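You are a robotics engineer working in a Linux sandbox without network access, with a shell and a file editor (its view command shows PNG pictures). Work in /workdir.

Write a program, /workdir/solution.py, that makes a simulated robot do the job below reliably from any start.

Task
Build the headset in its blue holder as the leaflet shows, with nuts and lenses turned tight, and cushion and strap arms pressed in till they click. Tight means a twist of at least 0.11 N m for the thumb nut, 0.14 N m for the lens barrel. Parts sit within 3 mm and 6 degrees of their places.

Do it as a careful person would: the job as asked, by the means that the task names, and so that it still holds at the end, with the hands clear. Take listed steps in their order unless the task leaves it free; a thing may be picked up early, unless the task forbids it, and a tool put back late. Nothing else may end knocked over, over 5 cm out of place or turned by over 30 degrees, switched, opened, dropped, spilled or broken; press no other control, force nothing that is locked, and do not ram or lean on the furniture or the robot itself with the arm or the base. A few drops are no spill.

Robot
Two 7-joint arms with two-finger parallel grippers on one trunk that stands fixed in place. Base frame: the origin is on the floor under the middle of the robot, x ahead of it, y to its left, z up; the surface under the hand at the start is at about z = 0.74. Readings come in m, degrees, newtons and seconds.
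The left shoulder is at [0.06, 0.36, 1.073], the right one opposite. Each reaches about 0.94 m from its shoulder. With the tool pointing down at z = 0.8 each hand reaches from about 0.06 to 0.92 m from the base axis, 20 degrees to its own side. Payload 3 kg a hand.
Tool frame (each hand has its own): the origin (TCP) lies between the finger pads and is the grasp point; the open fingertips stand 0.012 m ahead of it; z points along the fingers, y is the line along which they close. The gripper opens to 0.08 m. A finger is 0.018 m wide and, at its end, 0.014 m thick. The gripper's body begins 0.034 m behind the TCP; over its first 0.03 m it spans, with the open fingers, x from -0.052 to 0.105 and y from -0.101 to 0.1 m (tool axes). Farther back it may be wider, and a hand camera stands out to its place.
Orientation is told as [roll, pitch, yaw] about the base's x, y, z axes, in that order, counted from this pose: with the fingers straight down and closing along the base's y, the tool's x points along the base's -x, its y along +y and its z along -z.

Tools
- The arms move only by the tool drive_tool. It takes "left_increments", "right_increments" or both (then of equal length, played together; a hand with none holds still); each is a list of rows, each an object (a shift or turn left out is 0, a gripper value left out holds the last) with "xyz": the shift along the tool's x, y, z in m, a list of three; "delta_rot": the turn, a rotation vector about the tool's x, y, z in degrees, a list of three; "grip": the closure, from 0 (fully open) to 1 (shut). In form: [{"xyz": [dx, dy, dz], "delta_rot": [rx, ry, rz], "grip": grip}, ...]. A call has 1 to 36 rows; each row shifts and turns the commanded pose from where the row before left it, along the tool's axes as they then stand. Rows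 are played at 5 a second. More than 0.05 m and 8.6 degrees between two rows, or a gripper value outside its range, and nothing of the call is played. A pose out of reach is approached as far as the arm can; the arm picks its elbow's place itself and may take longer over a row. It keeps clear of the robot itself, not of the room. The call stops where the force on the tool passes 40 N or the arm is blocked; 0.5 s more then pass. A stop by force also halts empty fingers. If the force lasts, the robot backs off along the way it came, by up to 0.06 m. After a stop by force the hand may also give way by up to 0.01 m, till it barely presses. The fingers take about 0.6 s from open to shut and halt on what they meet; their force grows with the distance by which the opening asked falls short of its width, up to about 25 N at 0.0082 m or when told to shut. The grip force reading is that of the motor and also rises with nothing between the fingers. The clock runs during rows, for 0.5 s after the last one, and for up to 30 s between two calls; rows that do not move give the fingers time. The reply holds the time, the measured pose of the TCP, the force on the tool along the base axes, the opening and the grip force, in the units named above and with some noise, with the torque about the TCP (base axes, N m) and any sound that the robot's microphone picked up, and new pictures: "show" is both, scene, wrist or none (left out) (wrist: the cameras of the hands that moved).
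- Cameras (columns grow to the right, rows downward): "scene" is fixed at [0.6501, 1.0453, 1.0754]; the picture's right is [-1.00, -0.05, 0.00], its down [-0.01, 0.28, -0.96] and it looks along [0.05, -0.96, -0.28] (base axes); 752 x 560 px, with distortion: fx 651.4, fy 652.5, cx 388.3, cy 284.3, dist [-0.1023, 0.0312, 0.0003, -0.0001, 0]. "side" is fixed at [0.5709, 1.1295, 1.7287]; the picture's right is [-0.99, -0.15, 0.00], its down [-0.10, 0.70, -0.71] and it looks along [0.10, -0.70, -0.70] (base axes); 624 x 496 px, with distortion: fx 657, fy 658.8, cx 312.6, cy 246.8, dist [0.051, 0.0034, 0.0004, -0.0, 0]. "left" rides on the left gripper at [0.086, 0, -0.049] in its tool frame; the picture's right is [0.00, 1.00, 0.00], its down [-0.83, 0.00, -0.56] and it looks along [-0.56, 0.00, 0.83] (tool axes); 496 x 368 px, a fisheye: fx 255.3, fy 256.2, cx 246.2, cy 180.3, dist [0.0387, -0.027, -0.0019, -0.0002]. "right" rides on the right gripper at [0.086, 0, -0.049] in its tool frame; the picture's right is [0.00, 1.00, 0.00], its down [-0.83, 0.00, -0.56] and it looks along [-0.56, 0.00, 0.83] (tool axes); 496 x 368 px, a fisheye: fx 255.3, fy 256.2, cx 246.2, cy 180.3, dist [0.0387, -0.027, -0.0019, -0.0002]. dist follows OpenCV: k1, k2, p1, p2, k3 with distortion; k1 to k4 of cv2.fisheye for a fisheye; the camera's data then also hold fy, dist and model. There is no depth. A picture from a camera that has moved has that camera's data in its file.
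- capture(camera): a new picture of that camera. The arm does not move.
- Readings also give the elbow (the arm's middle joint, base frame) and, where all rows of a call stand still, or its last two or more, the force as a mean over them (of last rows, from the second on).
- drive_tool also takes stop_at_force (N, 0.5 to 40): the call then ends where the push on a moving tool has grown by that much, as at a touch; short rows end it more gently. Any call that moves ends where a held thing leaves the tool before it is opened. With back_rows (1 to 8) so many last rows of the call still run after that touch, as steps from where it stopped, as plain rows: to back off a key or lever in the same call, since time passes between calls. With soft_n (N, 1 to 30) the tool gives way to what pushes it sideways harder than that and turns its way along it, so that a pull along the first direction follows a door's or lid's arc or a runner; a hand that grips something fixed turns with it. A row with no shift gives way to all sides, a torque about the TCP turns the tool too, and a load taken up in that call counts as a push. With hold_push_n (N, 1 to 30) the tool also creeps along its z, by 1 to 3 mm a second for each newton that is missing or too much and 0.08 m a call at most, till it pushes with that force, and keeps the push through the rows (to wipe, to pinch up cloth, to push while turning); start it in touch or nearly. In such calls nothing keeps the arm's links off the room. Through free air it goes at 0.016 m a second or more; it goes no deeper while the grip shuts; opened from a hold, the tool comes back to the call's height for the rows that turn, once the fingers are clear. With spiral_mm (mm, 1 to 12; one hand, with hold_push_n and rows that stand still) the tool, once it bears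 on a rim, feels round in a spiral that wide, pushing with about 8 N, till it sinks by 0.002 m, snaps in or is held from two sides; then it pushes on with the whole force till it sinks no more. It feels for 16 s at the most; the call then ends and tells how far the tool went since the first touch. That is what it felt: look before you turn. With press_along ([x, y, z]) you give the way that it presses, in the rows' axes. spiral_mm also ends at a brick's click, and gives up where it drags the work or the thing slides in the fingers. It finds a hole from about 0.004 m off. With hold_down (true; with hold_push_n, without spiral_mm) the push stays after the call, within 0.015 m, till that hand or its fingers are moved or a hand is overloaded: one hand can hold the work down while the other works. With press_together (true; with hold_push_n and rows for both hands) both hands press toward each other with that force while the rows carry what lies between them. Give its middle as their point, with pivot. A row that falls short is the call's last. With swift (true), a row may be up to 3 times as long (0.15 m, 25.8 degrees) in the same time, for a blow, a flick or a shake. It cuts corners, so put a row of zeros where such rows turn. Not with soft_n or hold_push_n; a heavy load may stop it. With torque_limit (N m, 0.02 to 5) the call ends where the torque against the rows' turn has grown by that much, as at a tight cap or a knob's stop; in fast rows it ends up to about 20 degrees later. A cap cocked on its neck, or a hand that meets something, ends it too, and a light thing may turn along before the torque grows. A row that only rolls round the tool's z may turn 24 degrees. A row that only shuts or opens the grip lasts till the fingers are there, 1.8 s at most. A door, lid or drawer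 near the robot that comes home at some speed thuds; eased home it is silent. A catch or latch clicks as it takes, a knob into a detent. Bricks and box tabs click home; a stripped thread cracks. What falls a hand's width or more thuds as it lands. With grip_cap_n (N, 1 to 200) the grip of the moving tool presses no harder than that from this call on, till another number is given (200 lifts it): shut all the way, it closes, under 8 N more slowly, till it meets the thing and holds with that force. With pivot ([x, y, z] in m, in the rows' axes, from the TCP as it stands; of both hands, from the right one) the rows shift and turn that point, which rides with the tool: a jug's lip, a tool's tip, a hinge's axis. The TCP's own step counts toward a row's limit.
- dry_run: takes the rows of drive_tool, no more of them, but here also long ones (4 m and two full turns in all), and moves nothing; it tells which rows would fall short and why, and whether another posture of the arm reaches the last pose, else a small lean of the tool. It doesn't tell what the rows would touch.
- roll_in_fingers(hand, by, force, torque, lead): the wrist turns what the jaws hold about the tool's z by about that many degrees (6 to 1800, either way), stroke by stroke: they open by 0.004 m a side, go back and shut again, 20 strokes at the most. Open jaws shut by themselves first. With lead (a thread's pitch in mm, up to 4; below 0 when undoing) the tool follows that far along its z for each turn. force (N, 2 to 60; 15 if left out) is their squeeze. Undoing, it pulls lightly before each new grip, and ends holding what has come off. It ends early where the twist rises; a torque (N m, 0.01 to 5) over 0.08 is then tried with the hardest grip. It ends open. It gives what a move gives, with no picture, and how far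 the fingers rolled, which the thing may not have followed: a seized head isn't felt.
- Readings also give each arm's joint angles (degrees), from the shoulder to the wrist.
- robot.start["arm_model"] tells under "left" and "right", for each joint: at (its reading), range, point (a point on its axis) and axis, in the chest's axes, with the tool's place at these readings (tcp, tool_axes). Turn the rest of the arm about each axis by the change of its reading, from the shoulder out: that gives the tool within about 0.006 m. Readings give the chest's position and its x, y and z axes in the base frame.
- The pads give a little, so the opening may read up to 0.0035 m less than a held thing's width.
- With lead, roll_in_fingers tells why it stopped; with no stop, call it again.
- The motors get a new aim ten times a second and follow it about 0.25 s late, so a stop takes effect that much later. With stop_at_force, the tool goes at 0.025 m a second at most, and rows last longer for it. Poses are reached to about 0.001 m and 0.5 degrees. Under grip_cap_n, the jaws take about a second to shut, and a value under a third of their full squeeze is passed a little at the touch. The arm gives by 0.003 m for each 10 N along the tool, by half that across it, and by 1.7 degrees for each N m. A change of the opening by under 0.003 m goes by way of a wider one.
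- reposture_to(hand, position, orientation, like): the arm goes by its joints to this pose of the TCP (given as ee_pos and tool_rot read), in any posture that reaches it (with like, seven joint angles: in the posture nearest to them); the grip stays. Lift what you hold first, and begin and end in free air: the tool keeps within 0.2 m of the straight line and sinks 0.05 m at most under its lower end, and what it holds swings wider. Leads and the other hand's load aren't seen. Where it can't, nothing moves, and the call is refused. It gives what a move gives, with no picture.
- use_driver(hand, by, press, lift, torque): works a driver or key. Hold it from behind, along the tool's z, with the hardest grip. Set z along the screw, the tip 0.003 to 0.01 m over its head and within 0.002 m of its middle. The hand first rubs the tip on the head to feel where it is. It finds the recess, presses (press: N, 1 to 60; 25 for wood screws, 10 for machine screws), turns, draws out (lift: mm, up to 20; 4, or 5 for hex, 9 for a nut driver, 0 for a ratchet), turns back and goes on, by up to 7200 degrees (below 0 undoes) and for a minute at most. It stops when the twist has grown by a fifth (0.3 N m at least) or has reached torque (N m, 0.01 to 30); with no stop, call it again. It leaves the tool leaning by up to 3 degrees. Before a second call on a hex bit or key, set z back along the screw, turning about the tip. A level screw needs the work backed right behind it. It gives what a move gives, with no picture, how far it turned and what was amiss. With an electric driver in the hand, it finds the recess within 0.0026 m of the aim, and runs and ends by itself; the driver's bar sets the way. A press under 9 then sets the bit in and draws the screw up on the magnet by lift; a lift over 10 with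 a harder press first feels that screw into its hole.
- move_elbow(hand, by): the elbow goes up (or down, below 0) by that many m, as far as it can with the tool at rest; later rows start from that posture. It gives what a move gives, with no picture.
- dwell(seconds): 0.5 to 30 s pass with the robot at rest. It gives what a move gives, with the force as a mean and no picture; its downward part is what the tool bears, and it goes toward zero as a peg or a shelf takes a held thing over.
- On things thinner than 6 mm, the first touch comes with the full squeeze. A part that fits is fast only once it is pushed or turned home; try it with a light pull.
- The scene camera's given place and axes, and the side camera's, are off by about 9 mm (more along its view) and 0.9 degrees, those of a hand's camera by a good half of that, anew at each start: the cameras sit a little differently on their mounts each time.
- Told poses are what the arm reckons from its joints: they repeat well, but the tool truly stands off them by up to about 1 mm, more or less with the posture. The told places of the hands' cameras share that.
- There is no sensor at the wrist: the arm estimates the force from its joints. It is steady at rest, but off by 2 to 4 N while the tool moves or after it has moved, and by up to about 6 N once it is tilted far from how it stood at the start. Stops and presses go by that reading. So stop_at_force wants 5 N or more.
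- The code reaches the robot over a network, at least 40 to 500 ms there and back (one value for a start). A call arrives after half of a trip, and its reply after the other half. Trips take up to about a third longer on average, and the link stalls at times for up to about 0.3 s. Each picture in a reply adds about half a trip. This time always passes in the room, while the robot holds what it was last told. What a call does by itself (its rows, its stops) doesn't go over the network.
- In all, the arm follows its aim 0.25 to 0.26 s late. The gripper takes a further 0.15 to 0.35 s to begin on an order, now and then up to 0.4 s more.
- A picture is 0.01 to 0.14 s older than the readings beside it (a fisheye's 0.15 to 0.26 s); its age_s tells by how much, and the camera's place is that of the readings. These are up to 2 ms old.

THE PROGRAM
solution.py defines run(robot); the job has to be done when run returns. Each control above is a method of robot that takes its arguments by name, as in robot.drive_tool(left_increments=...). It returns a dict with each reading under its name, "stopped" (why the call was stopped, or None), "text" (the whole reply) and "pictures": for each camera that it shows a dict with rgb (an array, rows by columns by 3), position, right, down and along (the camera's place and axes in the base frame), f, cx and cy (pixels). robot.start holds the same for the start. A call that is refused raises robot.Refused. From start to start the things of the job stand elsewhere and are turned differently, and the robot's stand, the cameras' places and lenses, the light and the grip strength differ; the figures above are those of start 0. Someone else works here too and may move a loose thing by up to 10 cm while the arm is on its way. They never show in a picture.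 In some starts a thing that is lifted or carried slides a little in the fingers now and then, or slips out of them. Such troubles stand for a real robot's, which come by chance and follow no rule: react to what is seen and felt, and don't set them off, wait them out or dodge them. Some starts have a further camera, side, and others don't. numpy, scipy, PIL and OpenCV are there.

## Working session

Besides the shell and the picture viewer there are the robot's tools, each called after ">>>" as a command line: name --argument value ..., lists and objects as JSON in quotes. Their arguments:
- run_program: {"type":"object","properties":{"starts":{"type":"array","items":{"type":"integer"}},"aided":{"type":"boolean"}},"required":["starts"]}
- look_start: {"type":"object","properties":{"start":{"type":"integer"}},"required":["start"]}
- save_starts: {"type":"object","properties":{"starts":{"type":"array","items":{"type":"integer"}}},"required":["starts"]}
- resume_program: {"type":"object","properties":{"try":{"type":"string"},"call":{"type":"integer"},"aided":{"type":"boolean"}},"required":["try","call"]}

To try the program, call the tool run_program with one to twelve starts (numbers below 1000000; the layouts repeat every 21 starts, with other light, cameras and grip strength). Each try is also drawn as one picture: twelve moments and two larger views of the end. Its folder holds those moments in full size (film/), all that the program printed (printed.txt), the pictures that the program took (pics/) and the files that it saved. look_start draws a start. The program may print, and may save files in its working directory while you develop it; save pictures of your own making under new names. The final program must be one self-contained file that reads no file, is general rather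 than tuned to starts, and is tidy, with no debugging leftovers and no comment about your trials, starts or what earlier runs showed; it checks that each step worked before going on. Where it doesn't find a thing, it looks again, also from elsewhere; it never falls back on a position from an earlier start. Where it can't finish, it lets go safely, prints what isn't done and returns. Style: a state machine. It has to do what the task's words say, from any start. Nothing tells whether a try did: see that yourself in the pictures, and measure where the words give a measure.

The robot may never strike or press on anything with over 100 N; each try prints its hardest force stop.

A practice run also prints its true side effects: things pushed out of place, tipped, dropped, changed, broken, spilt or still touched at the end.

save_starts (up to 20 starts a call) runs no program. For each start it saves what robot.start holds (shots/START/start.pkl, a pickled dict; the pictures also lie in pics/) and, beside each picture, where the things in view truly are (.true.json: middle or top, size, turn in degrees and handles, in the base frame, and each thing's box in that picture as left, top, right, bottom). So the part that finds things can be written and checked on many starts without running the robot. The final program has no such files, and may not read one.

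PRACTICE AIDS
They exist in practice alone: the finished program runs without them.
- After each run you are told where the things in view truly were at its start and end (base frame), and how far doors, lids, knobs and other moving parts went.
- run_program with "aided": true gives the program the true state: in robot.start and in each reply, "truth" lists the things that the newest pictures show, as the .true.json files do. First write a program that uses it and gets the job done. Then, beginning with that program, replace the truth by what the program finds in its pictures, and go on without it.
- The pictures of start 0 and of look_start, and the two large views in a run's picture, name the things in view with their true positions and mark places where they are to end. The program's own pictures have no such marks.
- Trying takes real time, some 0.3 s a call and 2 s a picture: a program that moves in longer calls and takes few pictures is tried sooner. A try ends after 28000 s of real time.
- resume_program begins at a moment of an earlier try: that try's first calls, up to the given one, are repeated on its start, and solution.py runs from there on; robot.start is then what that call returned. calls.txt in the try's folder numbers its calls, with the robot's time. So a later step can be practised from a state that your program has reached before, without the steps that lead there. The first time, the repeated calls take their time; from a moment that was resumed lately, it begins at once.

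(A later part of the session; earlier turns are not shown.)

>>> run_program --starts '[16]'

```text
start 16: the program ran to its end; ended at 171 s after 84 calls; force stops 0; side effects: none; picture: runs/007_start16/film.png
truly, at the start (base frame, m): main board middle [0.741, 0.399, 0.746], turned -90.0 degrees; flat battery middle [0.873, 0.508, 0.745], turned 179.0 degrees; cooling fan middle [0.606, 0.397, 0.745], turned -67.0 degrees; screen carrier middle [0.941, 0.415, 0.749], turned 180.0 degrees; visor housing middle [0.823, -0.232, 0.757], turned -88.0 degrees; camera module middle [0.564, 0.267, 0.748], turned 96.0 degrees; eye screen middle [0.804, 0.59, 0.745], turned -135.0 degrees; camera module middle [0.59, 0.318, 0.748], turned 97.0 degrees; eye screen middle [0.654, 0.495, 0.745], turned 69.0 degrees; thumb nut middle [0.581, -0.076, 0.748], turned 164.0 degrees; lens barrel middle [0.591, 0.03, 0.751], turned 37.0 degrees; strap arm middle [0.584, 0.148, 0.745], turned 97.0 degrees; thumb nut middle [0.66, 0.025, 0.748], turned 146.0 degrees; lens barrel middle [0.584, -0.227, 0.751], turned 78.0 degrees; strap arm middle [0.658, 0.113, 0.745], turned -91.0 degrees; face cushion middle [0.699, -0.16, 0.767], turned -94.0 degrees
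truly, at the end (base frame, m): main board middle [0.741, 0.399, 0.746], turned -90.0 degrees; flat battery middle [0.873, 0.508, 0.745], turned 179.0 degrees; cooling fan middle [0.606, 0.397, 0.745], turned -67.0 degrees; screen carrier middle [0.941, 0.415, 0.749], turned 180.0 degrees; visor housing middle [0.823, -0.232, 0.757], turned -88.0 degrees; camera module middle [0.726, 0.104, 0.76], turned 89.0 degrees; eye screen middle [0.804, 0.59, 0.745], turned -135.0 degrees; camera module middle [0.726, 0.198, 0.76], turned 179.0 degrees; eye screen middle [0.654, 0.495, 0.745], turned 69.0 degrees; thumb nut middle [0.581, -0.076, 0.748], turned 164.0 degrees; lens barrel middle [0.591, 0.03, 0.751], turned 37.0 degrees; strap arm middle [0.584, 0.148, 0.745], turned 97.0 degrees; thumb nut middle [0.66, 0.025, 0.748], turned 146.0 degrees; lens barrel middle [0.584, -0.227, 0.751], turned 78.0 degrees; strap arm middle [0.569, -0.139, 0.745], turned 150.0 degrees; face cushion middle [0.699, -0.16, 0.767], turned -94.0 degrees
done ['right camera module'] calls 84 real 101
```

```bash
cd /workdir && cut -c1-260 runs/007_start16/log.txt | grep -v "^  #\([0-9]\|[12][0-9]\) "; tail -3 runs/007_start16/calls.txt | cut -c1-200
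```

```text
FIND_HOLDER @0
SURVEY @0
  mounts ['[2.65 -1.60 -3.85 -0.34 -0.12 -0.08]', '[-5.46 -0.92 7.50 -0.02 0.20 0.44]'] holder [760.19 149.34 740.00 -0.00 -0.00 -90.46]
  parts [('module', '[589 318 3]'), ('module', '[563 267 92]'), ('board', '[739 397 -91]'), ('fan', '[605 396 23]'), ('battery', '[873 507 178]'), ('carrier', '[941 413 179]'), ('screen', '[806 589 45]'), ('screen', '[654 494 69]'), ('housing', '[822 -233 -88]
FIND_LEAFLET @30
  #31 77s L 28r  [778.9 147.8 1029.7] [0.0 -9.8 0.1] w80.0 F [0.4 0.2 0.4] T [-0.19 0.16 0.13] q4 79 q7 19 
  leaflet [945.1 146.5 740.0 0.0 0.0 -98.5]
CHOOSE @32
APPROACH @32 left camera module <- strap arm left tilt 0 stage cost 1.3 open 38.5 [656.3 110.5 -90.8]
  #33 86s L 19r  [656.1 122.7 799.3] [-0.1 0.2 -90.7] w38.8 F [1.2 -0.1 1.1] T [-0.25 -0.04 0.09] q4 105 q7 -57 
     fit p34 strap arm sup 0.70 n153 [-2.39 1.67 -0.31 -0.00 0.03 -0.46]
PICK @34
  #35 87s L 3r  [658.4 124.7 776.9] [0.0 0.2 -91.3] w38.8 F [0.7 1.5 0.5] T [-0.38 0.04 0.17] q4 104 q7 -58 
  #36 88s L 2r  [658.4 124.9 776.9] [0.1 -0.3 -91.3] w38.8 F [0.4 1.1 0.6] T [-0.14 -0.15 0.12] q4 104 q7 -58 
  #37 89s L 2r  [658.3 124.8 777.2] [0.0 0.2 -91.3] w38.8 F [0.6 -0.1 1.6] T [-0.12 0.03 0.03] q4 104 q7 -58 
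  #38 90s L 2r  [658.5 125.3 777.2] [0.1 -0.3 -91.3] w38.8 F [-0.2 0.3 1.4] T [-0.12 0.05 -0.08] q4 104 q7 -58 
  #39 92s L 7r {'stop_at_force': 8.0} [658.0 125.1 754.6] [0.0 0.2 -91.2] w38.8 F [1.4 1.5 1.0] T [-0.48 0.17 0.07] q4 103 q7 -57 
  #40 94s L 2r  [658.0 125.0 754.6] [0.0 0.2 -91.2] w24.3 F [1.9 1.4 0.8] T [-0.43 0.30 0.05] q4 103 q7 -57 
     fit p41 strap arm sup 0.49 n126 [-0.96 0.19 -0.11 -0.00 0.03 0.08]
SET_DOWN @41
  #42 100s L 25r  [579.7 -145.2 771.6] part-goal [0.08 -0.19 16.89 -0.02 -0.10 0.28] w24.3 F [1.0 0.1 1.4] T [0.02 0.10 0.06] q4 78 q7 -146 
  #43 102s L 7r {'stop_at_force': 8.0} [579.4 -145.0 755.0] part-goal [-0.20 -0.44 0.29 -0.02 -0.10 -0.22] w24.3 F [0.6 0.5 1.9] T [-0.12 0.10 0.12] q4 77 q7 -146 
  #44 103s L 2r  [579.5 -145.1 753.8] [0.2 0.2 149.8] w29.3 F [1.1 0.0 1.6] T [-0.05 0.14 0.07] q4 77 q7 -146 
  #45 104s L 4r  [580.0 -145.9 799.3] [0.2 0.2 149.8] w29.3 F [1.3 -0.1 0.1] T [-0.23 0.00 0.08] q4 79 q7 -146 
CHOOSE @45
APPROACH @45 left camera module <- camera module left tilt 30 final cost 1.2 open 30 [588.6 317.8 3.3]
  #46 113s L 36r  [586.6 193.1 830.9] [-21.7 3.4 11.6] w29.3 F [-1.4 -1.0 2.5] T [-0.01 -0.14 0.09] q4 129 q7 -3 
  #47 117s L 17r  [590.0 319.1 812.6] [-0.3 29.9 92.9] w29.3 F [-0.8 0.0 2.2] T [-0.04 -0.13 0.04] q4 127 q7 50 
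     fit p48 camera module sup 0.80 n66 [1.48 -1.34 -0.04 0.00 0.00 2.30]
PICK @48
  #49 119s L 3r  [588.9 318.1 788.1] [0.3 30.0 95.5] w29.3 F [-1.3 -1.9 3.4] T [0.21 -0.14 0.20] q4 127 q7 49 
  #50 120s L 2r  [590.4 318.2 788.1] [-0.1 29.9 95.6] w29.3 F [-1.0 -0.8 1.8] T [0.09 -0.22 0.08] q4 127 q7 49 
  #51 121s L 2r  [590.3 318.1 788.0] [-0.1 29.9 95.6] w29.3 F [-1.0 -0.6 1.9] T [0.10 -0.20 0.15] q4 127 q7 49 
  #52 122s L 2r  [590.4 318.1 788.0] [-0.1 29.9 95.6] w29.3 F [-0.8 -0.3 2.0] T [0.02 -0.13 0.20] q4 127 q7 49 
  #53 124s L 7r {'stop_at_force': 8.0} [589.2 317.3 765.6] [0.5 30.0 95.9] w29.3 F [-0.8 -1.4 1.9] T [-0.11 0.15 0.32] q4 126 q7 48 
  #54 125s L 2r  [589.2 317.3 765.6] [0.5 30.0 95.4] w15.2 F [-0.4 -1.0 1.6] T [-0.14 0.17 0.25] q4 125 q7 48 
     fit p55 camera module sup 0.61 n50 [-0.81 0.15 0.00 -0.00 -0.00 -1.05]
CARRY @55
  #56 133s L 36r  [692.5 228.1 806.0] part-goal [-16.75 -29.97 34.43 -10.41 -38.36 61.78] w15.2 F [2.4 0.2 2.0] T [-0.21 0.49 0.08] q4 120 q7 -82 
  #57 137s L 15r  [726.8 197.6 792.8] part-goal [-0.93 0.46 16.20 0.11 -0.26 0.22] w15.2 F [1.8 -0.1 2.1] T [-0.34 0.45 0.24] q4 107 q7 -114 
INSERT @57
     fit p58 holder sup 0.76 n495 [-0.56 -0.51 -0.62 0.02 -0.02 -0.22]
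     fit p58 camera module sup 0.69 n48 [-0.07 0.23 0.03 0.07 0.04 -0.02]
  #59 138s L 2r  [726.3 197.0 790.6] part-goal [0.26 -0.01 14.68 -0.09 0.15 0.37] w15.2 F [1.8 0.6 0.6] T [-0.42 0.33 0.16] q4 107 q7 -114 
  #60 139s L 2r  [726.4 197.6 789.4] part-goal [-0.33 0.09 13.48 -0.09 0.15 -0.03] w15.2 F [2.2 -0.2 1.9] T [-0.34 0.21 0.15] q4 107 q7 -114 
  #61 140s L 2r  [726.7 197.7 790.4] part-goal [-0.21 0.48 14.48 0.12 -0.37 -0.04] w15.2 F [2.0 0.2 1.0] T [-0.29 0.22 0.15] q4 107 q7 -114 
  #62 143s L 9r {'stop_at_force': 8.0} [726.2 197.7 778.0] part-goal [-0.48 0.10 2.08 0.41 0.24 -0.08] w15.2 F [0.8 0.4 1.5] T [-0.39 0.02 0.13] q4 106 q7 -112 stopped in row 9 (left hand): the force on the tool changed by as much as was asked; the commanded p
  #63 144s L 2r  [726.2 197.7 777.9] [0.2 30.5 -180.0] w21.3 F [0.8 0.4 0.7] T [-0.36 0.12 0.15] q4 106 q7 -112 
INSPECT @63
  #64 146s L 4r  [726.7 198.0 817.4] [0.2 30.5 -180.0] w21.3 F [2.2 0.4 1.3] T [-0.35 0.35 0.05] q4 109 q7 -116 
     fit p65 holder sup 0.71 n503 [-0.50 0.42 0.61 0.01 -0.01 0.02]
     fit p65 camera module sup 0.80 n74 [-0.08 0.23 0.10 -0.03 -0.01 -0.02]
CHOOSE @65
APPROACH @65 right camera module <- camera module left tilt 30 final cost 1.2 open 30 [562.7 267.5 92.1]
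  #66 148s L 3r  [726.5 197.7 821.4] [0.2 30.5 -180.0] w21.3 F [1.7 -1.1 0.7] T [-0.16 0.18 0.07] q4 109 q7 -116 
  #67 150s L 10r  [561.2 267.2 810.7] [-0.1 30.1 -178.0] w30.2 F [2.7 -0.3 0.0] T [-0.14 0.28 0.17] q4 143 q7 -108 
     fit p68 camera module sup 0.78 n65 [-0.56 -2.35 -0.04 -0.00 -0.00 3.92]
PICK @68
  #69 152s L 3r  [563.4 267.5 787.0] [0.4 30.1 -173.8] w30.2 F [2.2 -2.1 1.0] T [-0.04 0.24 0.38] q4 142 q7 -105 
  #70 153s L 2r  [563.9 266.3 788.0] [-0.1 30.0 -174.1] w30.2 F [1.3 -0.8 0.8] T [-0.22 0.19 0.15] q4 142 q7 -105 
  #71 154s L 2r  [563.8 266.3 787.9] [-0.1 30.0 -174.1] w30.2 F [1.5 -0.5 0.9] T [-0.27 0.29 0.12] q4 142 q7 -105 
  #72 155s L 2r  [563.3 267.6 788.1] [-0.1 30.0 -174.1] w30.2 F [1.3 -0.2 0.5] T [-0.25 0.08 0.07] q4 142 q7 -106 
  #73 157s L 7r {'stop_at_force': 8.0} [563.7 266.8 766.0] [-0.1 30.0 -174.1] w30.2 F [2.2 0.3 -0.1] T [-0.20 0.23 0.14] q4 140 q7 -105 
  #74 158s L 2r  [563.7 266.8 766.1] [-0.1 30.0 -174.1] w15.0 F [2.2 -0.2 0.1] T [-0.15 0.16 0.14] q4 140 q7 -105 
     fit p75 camera module sup 0.72 n50 [0.00 0.15 0.00 -0.00 0.00 -0.93]
CARRY @75
  #76 162s L 14r  [726.0 104.3 793.3] part-goal [-0.44 1.24 16.20 0.08 -0.31 0.51] w15.0 F [2.3 0.7 2.1] T [-0.36 0.31 0.24] q4 102 q7 -113 
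INSERT @76
     fit p77 holder sup 0.68 n565 [0.21 0.51 -0.40 0.01 0.00 0.05]
     fit p77 camera module sup 0.71 n51 [0.03 -0.00 0.02 -0.03 0.01 -0.02]
  #78 163s L 2r  [725.1 103.2 791.3] part-goal [0.19 -0.23 14.62 -0.00 0.20 -0.06] w15.0 F [2.5 -0.1 0.8] T [-0.32 0.28 0.10] q4 102 q7 -113 
  #79 164s L 2r  [724.9 103.5 790.5] part-goal [-0.11 -0.43 13.82 -0.00 0.20 -0.06] w15.0 F [2.4 0.6 0.2] T [-0.34 -0.05 0.19] q4 102 q7 -113 
  #80 165s L 2r  [726.1 103.7 790.5] part-goal [-0.09 0.81 13.82 0.10 -0.32 -0.06] w15.0 F [1.5 -0.2 0.2] T [-0.25 0.28 0.24] q4 101 q7 -113 
  #81 168s L 9r {'stop_at_force': 8.0} [725.9 104.0 778.2] part-goal [-0.59 0.55 1.52 -0.00 0.11 -0.11] w15.0 F [2.0 0.3 6.5] T [-0.09 0.53 0.25] q4 100 q7 -112 
  #82 169s L 2r  [725.7 103.9 778.2] [-0.2 29.9 -179.9] w21.1 F [1.8 -0.8 0.9] T [-0.06 0.22 0.23] q4 100 q7 -112 
INSPECT @82
  #83 171s L 4r  [725.5 103.8 815.5] [-0.3 29.9 -179.9] w21.1 F [1.2 0.2 0.7] T [-0.17 0.16 -0.01] q4 103 q7 -115 
     fit p84 holder sup 0.71 n572 [-0.15 0.11 0.08 0.01 -0.00 0.03]
     fit p84 camera module sup 0.73 n81 [0.31 0.04 0.19 -0.02 0.02 -0.00]
CHOOSE @84
82 169.4 s drive_tool
83 170.9 s drive_tool
84 171.0 s capture
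```

```bash
cd /workdir && ls && wc -l src/*.py dev/*.py && cat src/00_head.py src/10_geometry.py src/20_shape.py
```

```text
dev
pics
runs
shots
solution.py
src
start0
v
    11 src/00_head.py
    88 src/10_geometry.py
   138 src/20_shape.py
   198 src/30_models.py
    94 src/35_parts.py
   275 src/40_vision.py
   163 src/50_arm.py
   178 src/60_planning.py
   313 src/70_job.py
    37 dev/common.py
    39 dev/dimfit.py
    30 dev/dv.py
    77 dev/harness.py
    32 dev/meas.py
    50 dev/mo.py
     8 dev/montage.py
    26 dev/plantest.py
    15 dev/show.py
    37 dev/siftcal.py
  1473 dev/sol.py
    14 dev/t1.py
    11 dev/t10.py
    13 dev/t11.py
    11 dev/t12.py
    12 dev/t13.py
    15 dev/t14.py
     9 dev/t2.py
    40 dev/t3.py
    14 dev/t4.py
     9 dev/t5.py
    19 dev/t6.py
    25 dev/t7.py
    24 dev/t8.py
    24 dev/t9.py
  3522 total
import collections
import functools
import itertools
import math

import cv2
import numpy as np
from scipy import ndimage, optimize, special
from scipy.spatial.transform import Rotation
from scipy.stats import qmc

# ---------------------------------------------------------------- geometry

def placed(x=0.0, y=0.0, z=0.0, yaw=0.0):
    """An upright pose."""
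    c, s = math.cos(math.radians(yaw)), math.sin(math.radians(yaw))
    return np.array([[c, -s, 0, x], [s, c, 0, y], [0, 0, 1, z], [0, 0, 0, 1.0]])


def frame(axes, origin):
    pose = np.eye(4)
    pose[:3, :3], pose[:3, 3] = axes, origin
    return pose


def turn(vector):
    """The rotation matrix of a rotation vector in degrees."""
    return cv2.Rodrigues(np.radians(np.asarray(vector, float)))[0]


def turn_of(axes):
    return Rotation.from_matrix(axes[:3, :3]).as_rotvec(degrees=True)


def motion(six):
    """A pose from a shift and a rotation vector."""
    return frame(turn(six[3:]), six[:3])


def six_of(pose):
    return np.r_[pose[:3, 3], turn_of(pose)]


def inverse(pose):
    return frame(pose[:3, :3].T, -pose[:3, :3].T @ pose[:3, 3])


def apply(pose, points):
    return np.asarray(points, float) @ pose[:3, :3].T + pose[:3, 3]


def shifted(pose, shift):
    return frame(pose[:3, :3], pose[:3, 3] + shift)


def raised(pose, height):
    return shifted(pose, [0, 0, height])


def yaw_of(pose):
    return math.degrees(math.atan2(pose[1, 0] - pose[0, 1], pose[0, 0] + pose[1, 1]))


def tilt_of(pose):
    return math.degrees(math.acos(min(1.0, max(-1.0, pose[2, 2]))))


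def wrap(angle, period=360.0):
    return (angle + period / 2) % period - period / 2


def unit(vector):
    return vector / np.maximum(np.linalg.norm(vector, axis=-1, keepdims=True), 1e-9)


def distance(a, b):
    return float(np.linalg.norm(a[:3, 3] - b[:3, 3]))


def rectangle(u, v, length, width):
    return np.array([[1, -1], [1, 1], [-1, 1], [-1, -1]]) * [length / 2, width / 2] + [u, v]


def circle(u, v, radius, sides=24):
    angles = np.arange(sides) * 2 * np.pi / sides
    return np.c_[u + radius * np.cos(angles), v + radius * np.sin(angles)]


def mirrored(half):
    """A closed outline from its right half, given from front to back."""
    half = np.array(half, float)
    return np.r_[half, half[::-1] * [-1, 1]]


def inset(outline, by):
    along = unit(np.roll(outline, -1, 0) - outline)
    inward = np.c_[-along[:, 1], along[:, 0]]
    both = inward + np.roll(inward, 1, 0)
    return outline + by * both / np.sum(both * inward, 1, keepdims=True)
# ---------------------------------------------------------------- models of things

UP, NOWHERE = (0, 0, 1), (0, 0, 0)


class Shape:
    """A rigid thing in its own frame: upright prisms, and the edges a camera sees of them.

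    An edge's sign is 1 where the thing's side of it is the brighter, -1 where it is the
    darker and 0 where that depends on the light.
    """

    BORDER = 40.0

    def __init__(self, spacing, period=360, cell=0.5):
        """spacing lies between edge samples; after a turn by the period (0: any) it is the same."""
        self.spacing, self.period, self.cell = spacing, period, cell
        self.samples, self.prisms, self.swatches = [], [], {}
        self.lines = 0

    def line(self, a, b, sign=0, weight=1.0, seen=NOWHERE, unseen=NOWHERE, bulge=0.0):
        """A straight edge that counts while one face looks toward the camera and another away.

        With a bulge it is the right-hand outline of a rod of that radius.
        """
        a, b = np.array(a, float), np.array(b, float)
        length = np.linalg.norm(b - a)
        margin = 1.0 if length > 9 else 0.0
        count = max(1, round((length - 2 * margin) / self.spacing)) if weight else 0
        for s in margin + (np.arange(count) + 0.5) / max(count, 1) * (length - 2 * margin):
            self.samples.append([*(a + (b - a) * s / length), *((b - a) / length), sign, weight,
                                 *seen, *unseen, bulge, self.lines])
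        self.lines += 1

    def mark(self, outline, z, sign=0, weight=1.0):
        """A level outline, with the thing on the left of its way."""
        for a, b in zip(outline, np.roll(outline, -1, 0)):
            self.line([*a, z], [*b, z], sign, weight, UP)

    def walls(self, outline, low, high, sign=0, top=1.0, crease=0.5, sides=0.5, foot=0.5):
        """The edges of upright walls, weighted by kind; a crease is a top edge over a wall in view."""
        ends = np.roll(outline, -1, 0)
        along = unit(ends - outline)
        outward = np.c_[along[:, 1], -along[:, 0], np.zeros(len(along))]
        for a, b, before, face in zip(outline, ends, np.roll(outward, 1, 0), outward):
            self.line([*a, high], [*b, high], sign, top, UP, face)
            self.line([*a, high], [*b, high], 1, crease, UP, -face)
            self.line([*a, low], [*b, low], sign if sign < 0 else 0, foot, face)
            self.line([*a, low], [*a, high], sign if sign < 0 else 0, sides, before, face)
            self.line([*a, high], [*a, low], sign if sign < 0 else 0, sides, face, before)

    def prism(self, outline, low, high, holes=(), **edges):
        """A solid with the edges of its outer walls."""
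        self.bulk(outline, low, high, holes)
        self.walls(outline, low, high, **edges)

    def bulk(self, outline, low, high, holes=()):
        """A solid that hides and obstructs."""
        self.prisms.append((low, high, outline, holes))

    def swatch(self, colour, points, z):
        """Places where the thing shows a known colour."""
        self.swatches.setdefault(colour, []).extend((u, v, z) for u, v in points)

    def finish(self):
        table = np.array(self.samples)
        self.points, self.tangents = table[:, :3], table[:, 3:6]
        self.signs, self.weights = table[:, 6], table[:, 7]
        self.faces = table[:, 8:14].reshape(-1, 2, 3)
        self.bulges = table[:, 14:15]
        self.ids = table[:, 15].astype(int)
        corners = np.concatenate([outline for _, _, outline, _ in self.prisms])
        self.height = max(high for _, high, _, _ in self.prisms)
        self.radius = float(np.linalg.norm(corners, axis=1).max())
        self.origin = corners.min(0) - self.BORDER
        bottom = min(low for low, _, _, _ in self.prisms)
        self.box = np.array([[*corners.min(0), bottom], [*corners.max(0), self.height]]) + [[-self.BORDER], [self.BORDER]]
        size = np.ceil((corners.max(0) + self.BORDER - self.origin) / self.cell).astype(int)
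        layers = {}
        for low, high, outline, holes in self.prisms:
            mask = np.zeros(4 * size[::-1], np.uint8)
            for ring, value in [(outline, 255)] + [(hole, 0) for hole in holes]:
                cells = np.round((ring - self.origin) / self.cell * 4 - 0.5).astype(np.int32)
                cv2.fillPoly(mask, [cells], value)
            mask = cv2.resize(mask, tuple(size), interpolation=cv2.INTER_AREA) > 160
            layers[low, high] = layers.get((low, high), False) | mask
        self.layers = []
        for (low, high), mask in layers.items():
            outside, inside = ndimage.distance_transform_edt(~mask), ndimage.distance_transform_edt(mask)
            field = np.where(mask, 0.5 - inside, outside - 0.5) * self.cell
            self.layers.append((low, high, field.astype(np.float32).T))
        return self

    def clearance(self, points):
        """How far points in the thing's frame are from it; negative inside, BORDER at most."""
        size = self.layers[0][2].shape
        cells = np.floor((points[..., :2] - self.origin) / self.cell).astype(int)
        i, j = np.clip(cells[..., 0], 0, size[0] - 1), np.clip(cells[..., 1], 0, size[1] - 1)
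        least = np.full(points.shape[:-1], self.BORDER)
        for low, high, field in self.layers:
            across = field[i, j]
            over = np.maximum(points[..., 2] - high, low - points[..., 2])
            gap = np.hypot(np.maximum(across, 0), np.maximum(over, 0))
            least = np.minimum(least, gap + np.minimum(np.maximum(across, over), 0))
        return least

    def hides(self, points, eye):
        """Which points, in the thing's frame, it hides from the eye."""
        way = unit(eye - points)
        hidden = np.zeros(len(points), bool)
        nearest = np.clip(-np.sum(points * way, 1), 0, None)
        near = np.linalg.norm(points + way * nearest[:, None], axis=1) < self.radius + self.height
        index = np.flatnonzero(near)
        reach = np.linalg.norm(eye - points[index], axis=1)
        gone = np.full(len(index), 1.0)
        for _ in range(40):
            if not len(index):
                break
            gap = self.clearance(points[index] + way[index] * gone[:, None])
            hidden[index[gap < -0.3]] = True
            gone = gone + np.maximum(gap, 1.0)
            going = (gap >= -0.3) & (gone < reach)
            index, gone, reach = index[going], gone[going], reach[going]
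        return hidden


def grid(u, v, length, width, columns, rows):
    us = np.linspace(-length / 2, length / 2, columns) if columns > 1 else [0]
    vs = np.linspace(-width / 2, width / 2, rows) if rows > 1 else [0]
    return [(u + a, v + b) for a in us for b in vs]


def around(outline, count):
    """Points spread evenly along a closed outline."""
    ring = np.r_[outline, outline[:1]]
    run = np.r_[0, np.cumsum(np.linalg.norm(np.diff(ring, axis=0), axis=1))]
    at = (np.arange(count) + 0.5) / count * run[-1]
    return np.c_[np.interp(at, run, ring[:, 0]), np.interp(at, run, ring[:, 1])]
```

```bash
cd /workdir && cat src/30_models.py src/35_parts.py
```

```text
# The headset's frame: x runs along it, y from the nose to the brow, z up from the bench.
STUD = 73.0
EYE = (32.0, 6.0)
POCKET = (47.0, -33.5)
BAY = 39.0
SOCKET = 99.6
BROW = [(62.4 + 29.6 * math.sin(a), -18.4 - 29.6 * math.cos(a)) for a in np.radians(np.arange(0, 91, 22.5))]
BROW += [(u, -v) for u, v in BROW[::-1]]
VISOR = mirrored([(5, -28), (12, -32), (20, -44), (28, -48)] + BROW)
BARE = dict(crease=0, sides=0, foot=0)


def holder_shape():
    shape = Shape(4.0)
    plate = rectangle(0, 0, 235.4, 135.4)
    shape.prism(plate, 0, 6, top=0.6, **BARE)
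    shape.bulk(VISOR, 6, 21, [inset(VISOR, 3)])
    shape.mark(VISOR, 21, 1)
    shape.mark(inset(VISOR, 3)[::-1], 21, 1, 0.6)
    shape.bulk(VISOR, 6, 11)
    for side in (-1, 1):
        for u, v in (50, -54.6), (50, 54.6), (98.6, 0):
            shape.prism(circle(side * u, v, 6.1, 12), 6, 15.5, sign=-1, crease=0)
        shape.prism(rectangle(side * STUD, 5, 9.6, 41.6), 11, 15, sign=1, top=0.4, crease=0.4, sides=0, foot=0)
        shape.prism(circle(side * STUD, 0, 2.5, 12), 15, 55, top=0, crease=0, sides=0.4, foot=0)
        shape.bulk(circle(side * STUD, 0, 2.5, 12), 15, 60)
        shape.mark(circle(side * POCKET[0], POCKET[1], 5, 12), 11.2, -1, 2.0)
        shape.bulk(rectangle(side * POCKET[0], POCKET[1], 21.2, 21.2), 11, 16.5,
                   [rectangle(side * POCKET[0], POCKET[1], 17, 17)])
    shape.swatch('blue', around(inset(plate, 4), 28), 6)
    shape.swatch('blue', [(0, -40), (0, -46), (0, -52), (-8, -46), (8, -46)], 6)
    shape.swatch('white', grid(0, 10, 110, 30, 5, 2), 11)
    return shape.finish()


def camera_shape():
    shape = Shape(1.5, 90)
    shape.prism(rectangle(0, 0, 15.4, 15.4), 0, 15.5, sides=1.0, foot=0.6)
    shape.mark(rectangle(0, 0, 9.2, 9.2), 16.2, -1)
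    shape.swatch('orange', around(rectangle(0, 0, 12.5, 12.5), 8), 15.5)
    shape.swatch('bench', circle(0, 0, 24, 8), 0)
    return shape.finish()


def board_shape():
    shape = Shape(3.0)
    shape.prism(rectangle(0, 0, 160, 56), 0, 2, crease=0, sides=0, foot=1.0)
    shape.prism(rectangle(0, 0, 16, 32), 2, 12.5, top=0.3, **BARE)
    for u, length, width in (-BAY, 49, 37), (BAY, 41, 41):
        bay = rectangle(u, 0, length, width)
        shape.prism(inset(bay, -2), 2, 5.5, [bay], sign=-1, top=0.4, crease=0, sides=0, foot=0.4)
        shape.walls(bay[::-1], 2, 5.5, sign=-1, top=0.4, crease=0, sides=0, foot=0.4)
    for side in (-1, 1):
        shape.mark(circle(side * STUD, -6, 5.1, 12), 2, 1, 2.0)
    shape.swatch('green', grid(-BAY, 0, 36, 22, 4, 3) + grid(BAY, 0, 26, 26, 3, 3) + grid(0, 15, 146, 0, 2, 1), 2)
    shape.swatch('bench', around(rectangle(0, 0, 172, 68), 16), 0)
    return shape.finish()


def battery_shape():
    shape = Shape(2.5, 180)
    shape.prism(rectangle(0, 0, 47, 35), 0, 9.4)
    for side in (-1, 1):
        shape.line((side * 17, -17, 9.4), (side * 17, 17, 9.4))
        shape.swatch('brass', grid(side * 20.3, 0, 0, 26, 1, 4), 9.4)
    shape.swatch('white', grid(0, 0, 26, 26, 2, 3), 9.4)
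    return shape.finish()


def fan_shape():
    shape = Shape(2.5, 90)
    shape.prism(rectangle(0, 0, 39.5, 39.5), 0, 9, sign=-1, crease=0, foot=1.0, sides=1.0)
    shape.mark(circle(0, 0, 7.7, 12), 9, 1, 0.7)
    shape.swatch('dark', grid(0, 0, 32, 32, 4, 4), 9)
    shape.swatch('bench', around(rectangle(0, 0, 60, 60), 12), 0)
    return shape.finish()


def carrier_shape():
    shape = Shape(3.0)
    shape.prism(rectangle(0, 0, 160, 56), 12, 15, crease=0.7, sides=0, foot=0.3)
    for side in (-1, 1):
        shape.bulk(rectangle(side * STUD, 0, 14, 44), 0, 12)
        bay = rectangle(side * EYE[0], 0, 45, 45)
        shape.prism(inset(bay, -2), 15, 19, [bay], sign=1, top=0.2, crease=0.2, sides=0, foot=0)
        shape.walls(bay[::-1], 15, 19, sign=1, top=0.5, crease=0.5, sides=0, foot=0)
        shape.mark(circle(side * STUD, -6, 3.2, 12), 15, -1, 2.0)
        shape.swatch('grey', grid(side * EYE[0], 0, 30, 30, 3, 3) + grid(side * 69, 12, 10, 18, 2, 2), 15)
    shape.swatch('bench', around(rectangle(0, 0, 184, 80), 16), 0)
    return shape.finish()


def screen_shape():
    shape = Shape(2.5, 90)
    shape.prism(rectangle(0, 0, 44, 44), 0, 9, top=0.4, crease=0.4)
    shape.mark(rectangle(0, 0, 40.5, 40.5), 9, -1)
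    shape.swatch('navy', grid(0, 0, 32, 32, 4, 4), 9)
    shape.swatch('bench', around(rectangle(0, 0, 64, 64), 8), 0)
    return shape.finish()


def housing_shape():
    shape = Shape(3.5)
    eyes = [circle(side * EYE[0], EYE[1], 21.1) for side in (-1, 1)]
    shape.prism(VISOR, 0, 34, [inset(VISOR, 3)], sign=1, sides=0.3, foot=0.3)
    shape.mark(inset(VISOR, 3)[::-1], 34, 1)
    shape.bulk(VISOR, 23, 26.5, eyes)
    for side, eye in zip((-1, 1), eyes):
        shape.prism(circle(side * EYE[0], EYE[1], 23.75), 26.5, 32.7, [eye], sign=1, top=0.2, crease=0.2, sides=0, foot=0)
        shape.mark(eye[::-1], 32.7, 0, 0.3)
        shape.mark(circle(side * STUD, 0, 3.3, 8), 26.5, -1, 2.0)
        slot = rectangle(side * SOCKET, 0, 9, 19)
        shape.prism(rectangle(side * 99.6, 0, 14.8, 25), 12, 32, [slot], sign=1, sides=0, foot=0)
        shape.mark(slot[::-1], 32, 1)
        shape.swatch('dark', [(side * u, v) for u, v in ((0, 36), (20, 37), (45, 36), (66, 28), (74, 14), (74, -16),
                                                         (62, -32), (40, -32), (4, -16))], 30)
    shape.swatch('white', around(inset(VISOR, 1.5), 20), 34)
    return shape.finish()


def nut_shape():
    shape = Shape(1.5, 0)
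    shape.prism(circle(0, 0, 7.9), 7, 17.2, sides=1.0, foot=0.3)
    shape.prism(circle(0, 0, 6.1), 0, 7, top=0, crease=0, sides=0.3, foot=0.3)
    shape.mark(circle(0, 0, 2.8, 12), 17.2, -1, 2.0)
    shape.swatch('brass', circle(0, 0, 5.3, 8), 17.2)
    shape.swatch('bench', circle(0, 0, 22, 8), 0)
    return shape.finish()


def lens_shape():
    shape = Shape(2.5, 0)
    shape.prism(circle(0, 0, 24.8, 48), 8.5, 21, [circle(0, 0, 20)], sign=-1, crease=0.3, sides=1.0, foot=1.0)
    shape.bulk(circle(0, 0, 19.3), 0, 17)
    shape.mark(circle(0, 0, 19.2, 36), 19, 1, 0.3)
    shape.swatch('teal', np.r_[circle(0, 0, 13, 8), circle(0, 0, 6, 4)], 19)
    shape.swatch('dark', circle(0, 0, 22, 8), 21)
    shape.swatch('bench', circle(0, 0, 42, 8), 0)
    return shape.finish()


def cushion_shape():
    shape = Shape(3.5)
    rim = mirrored([(28, -48), (44, -48)] + BROW + [(44, 48), (28, 48), (14, 48)])
    across = np.abs(inset(rim, 6)[:, 0]) / 86
    height = 28.3 - 2.4 * across + 22.4 * across ** 2
    outer, inner = np.c_[inset(rim, 4.4), height], np.c_[inset(rim, 8.3), height - 2.2]
    for a, b in itertools.pairwise(range(len(rim))):
        along = unit(rim[b] - rim[a])
        face = np.array([along[1], -along[0], 0])
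        shape.line(outer[a], outer[b], bulge=3.7)
        shape.line(inner[b], inner[a], bulge=6.0)
        shape.line([*rim[a], 5.4], [*rim[b], 5.4], -1, 0.7, face)
        shape.line([*inset(rim, 5.7)[b], 0.5], [*inset(rim, 5.7)[a], 0.5], -1, 0.7, -face)
        top = 4 * round(min(height[a], height[b]) / 4)
        for near, far, low in (0.6, 5, 0), (2.5, 12, top - 5):
            shape.bulk(np.r_[inset(rim, near)[[a, b]], inset(rim, far)[[b, a]]], low, top)
    middle = np.c_[inset(rim, 7), height + 3]
    for level in 33, 41, 50:
        shape.swatch('foam', middle[np.abs(middle[:, 2] - level) < 4.5, :2], level)
    shape.swatch('bench', grid(0, 0, 80, 0, 5, 1) + grid(0, -41, 24, 0, 5, 1), 0)
    return shape.finish()


def strap_shape():
    shape = Shape(2.5)
    shape.prism(rectangle(10.4, 0, 96.8, 24.2), 0, 10.8, sign=1)
    shape.prism(np.array([(-38, 9), (-55.4, 9), (-59.5, 6.8), (-59.5, -6.8), (-55.4, -9), (-38, -9)]),
                1.7, 9.6, sign=-1, crease=0, foot=0.7)
    shape.mark(rectangle(49.9, 0, 3.9, 17.9), 10.9, -1)
    shape.swatch('white', grid(-25, 0, 18, 14, 3, 2) + grid(30, 0, 22, 14, 3, 2), 10.8)
    shape.swatch('dark', grid(-49, 0, 12, 10, 2, 2), 9.6)
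    shape.swatch('bench', grid(0, 0, 90, 46, 4, 2), 0)
    return shape.finish()


LEAN = frame(turn([60, 0, 0]), [0, 0, 5])


def leaflet_shape():
    """The leaflet as it is seen, from the middle of its foot."""
    shape = Shape(8.0, cell=2.0)
    corners = apply(LEAN, [(-209, 0, 0), (209, 0, 0), (209, 299, 0), (-209, 299, 0)])
    for a, b in zip(corners, np.roll(corners, -1, 0)):
        shape.line(a, b, 1)
    shape.bulk(rectangle(0, 30, 400, 10), 0, 5)
    for up, us in (6, np.linspace(-200, 200, 21)), (40, (-202, -60, 202)), (80, (-202, -60, 202)):
        _, v, z = apply(LEAN, [0, up, 0])
        shape.swatch('white', [(u, v) for u in us], z)
    shape.swatch('bench', grid(0, -12, 440, 0, 16, 1) + grid(0, 15, 450, 20, 2, 3), 0)
    return shape.finish()


def stand_shape():
    """The room that the leaflet and its stand take up, in the plane of the sheet."""
    shape = Shape(100.0, cell=2.0)
    shape.prism(rectangle(0, 145, 430, 320), -120, 2)
    return shape.finish()
# ---------------------------------------------------------------- the parts and their places

DOWN = np.diag([-1.0, 1.0, -1.0])
FINGER_TIP, FINGER_HALF = 12.0, 9.0
TILTS = (-20, -10, 0, 10, 20, 30, 40, 50)

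# The tool's pose in a part's frame, the width between the pads, what speaks against the grasp,
# and whether it is firm enough to fit the part with or only serves to move it.
Grasp = collections.namedtuple('Grasp', 'pose width tilt cost firm')


def pinches(spots, yaws, width, floors, tilts=TILTS, best_tilt=15, cost=0.0, firm=True):
    """Grasps across a part at each spot, closing direction, fingertip height and lean of the tool."""
    grasps = []
    for (u, v), yaw, floor, tilt in itertools.product(spots, yaws, floors, tilts):
        c, s = math.cos(math.radians(tilt)), math.sin(math.radians(tilt))
        tool = frame(turn([0, tilt, 0]) @ DOWN, [3 * s, 0, floor + FINGER_TIP * c + FINGER_HALF * abs(s)])
        extra = abs(tilt - best_tilt) / 30 + 0.15 * (floor - floors[0])
        grasps.append(Grasp(placed(u, v, 0, yaw) @ tool, width, tilt, cost + extra, firm))
    return grasps


class Kind:
    """What parts of one sort share. hover is how far over its seat such a part is lined up."""

    def __init__(self, name, shape, grasps, hover, fastening=None, torque=None):
        self.name, self.shape, self.grasps = name, shape, grasps
        self.hover, self.fastening, self.torque = hover, fastening, torque


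class Place:
    """A place in the headset: the kind of part it takes, and its seat on an earlier place."""

    def __init__(self, name, kind, base, seat):
        self.name, self.kind, self.base, self.seat = name, kind, base, seat
        self.filled = None

    def pose(self):
        """Where its part sits or is to sit, in the holder's frame."""
        if self.filled is not None:
            return self.filled
        return self.seat if self.base is None else self.base.pose() @ self.seat


def leaflet_places():
    """The places of the headset in the order of the leaflet."""
    middle, lengthwise, crosswise = [(0, 0)], (90, 270), (0, 180)
    square, any_way = lengthwise + crosswise, range(0, 360, 15)
    camera = Kind('camera module', camera_shape(), pinches(middle, square, 16, (7, 11)), 14)
    board = Kind('main board', board_shape(), pinches(middle, lengthwise, 16, (4.5, 6)), 49)
    battery = Kind('battery', battery_shape(),
                   pinches([(-11, 0), (11, 0)], crosswise, 36, (4.7,), cost=0.2)
                   + pinches(middle, crosswise, 36, (4.7,)) + pinches(middle, lengthwise, 48, (4.7,)), 9)
    fan = Kind('fan', fan_shape(),
               pinches([(-11, 0), (11, 0)], crosswise, 40, (4.7,), cost=0.3) + pinches(middle, square, 40, (4.7,)), 9)
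    carrier = Kind('screen carrier', carrier_shape(),
                   pinches(middle, crosswise, 56, (8,))
                   + pinches([(-20, 0), (20, 0)], crosswise, 56, (8,), cost=2.0, firm=False)
                   + pinches(middle, lengthwise, 19, (15.8,), cost=5.0, firm=False), 47)
    screen = Kind('eye screen', screen_shape(), pinches(middle, square, 44, (5,)), 9)
    housing = Kind('visor housing', housing_shape(),
                   pinches([(0, EYE[1])], lengthwise, 26, (24,), best_tilt=0)
                   + pinches([(0, 46.5)], crosswise, 3, (27.5,), best_tilt=0, cost=5.0, firm=False)
                   + pinches([(-98, 0), (98, 0)], lengthwise, 18, (27.5,), best_tilt=0, cost=6.0, firm=False), 24)
    upright = (0, 20, 30, 40, 50)
    nut = Kind('thumb nut', nut_shape(), pinches(middle, any_way, 16, (8,), upright, 0), 17, 'screw', 0.16)
    lens = Kind('lens barrel', lens_shape(), pinches(middle, any_way, 49.5, (11.5,), upright, 0), 14, 'screw', 0.2)
    cushion = Kind('face cushion', cushion_shape(),
                   pinches([(0, 41)], crosswise, 13, (15, 20), best_tilt=0)
                   + pinches([(-85, 0), (85, 0)], lengthwise, 13, (35,), best_tilt=0, cost=2.0), 24, 'click')
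    strap = Kind('strap arm', strap_shape(),
                 pinches([(20, 0), (30, 0), (40, 0)], (0,), 24.5, (2,), (40, 45, 50), best_tilt=45)
                 + pinches([(5, 0), (-12, 0), (22, 0)], crosswise, 24.5, (3, 7.5), (0, 20), 0, firm=False)
                 + pinches([(-30, 0), (37, 0), (50, 0)], crosswise, 24.5, (3, 7.5), (0, 20), 0, 1.5, False),
                 26, 'click')

    sides = (('left', -1), ('right', 1))
    places = [Place(f'{name} camera module', camera, None, placed(side * POCKET[0], POCKET[1], 11))
              for name, side in sides]
    on_board = Place('main board', board, None, placed(0, EYE[1], 15))
    on_carrier = Place('screen carrier', carrier, None, placed(0, EYE[1], 17))
    on_housing = Place('visor housing', housing, None, placed(0, 0, 21))
    places += [on_board, Place('fan', fan, on_board, placed(BAY, 0, 2)),
               Place('battery', battery, on_board, placed(-BAY, 0, 2)), on_carrier]
    places += [Place(f'{name} eye screen', screen, on_carrier, placed(side * EYE[0], 0, 15)) for name, side in sides]
    places += [on_housing]
    places += [Place(f'{name} thumb nut', nut, None, placed(side * STUD, 0, 47.5)) for name, side in sides]
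    places += [Place(f'{name} lens barrel', lens, on_housing, placed(side * EYE[0], EYE[1], 24.2))
               for name, side in sides]
    places += [Place('face cushion', cushion, on_housing, placed(0, 0, 28.6))]
    standing = frame(turn([0, -90, 0]), [-SOCKET + 5.6, 0, 70])
    places += [Place(f'{name} strap arm', strap, on_housing, placed(yaw=90 + 90 * side) @ standing)
               for name, side in sides]
    return places
```

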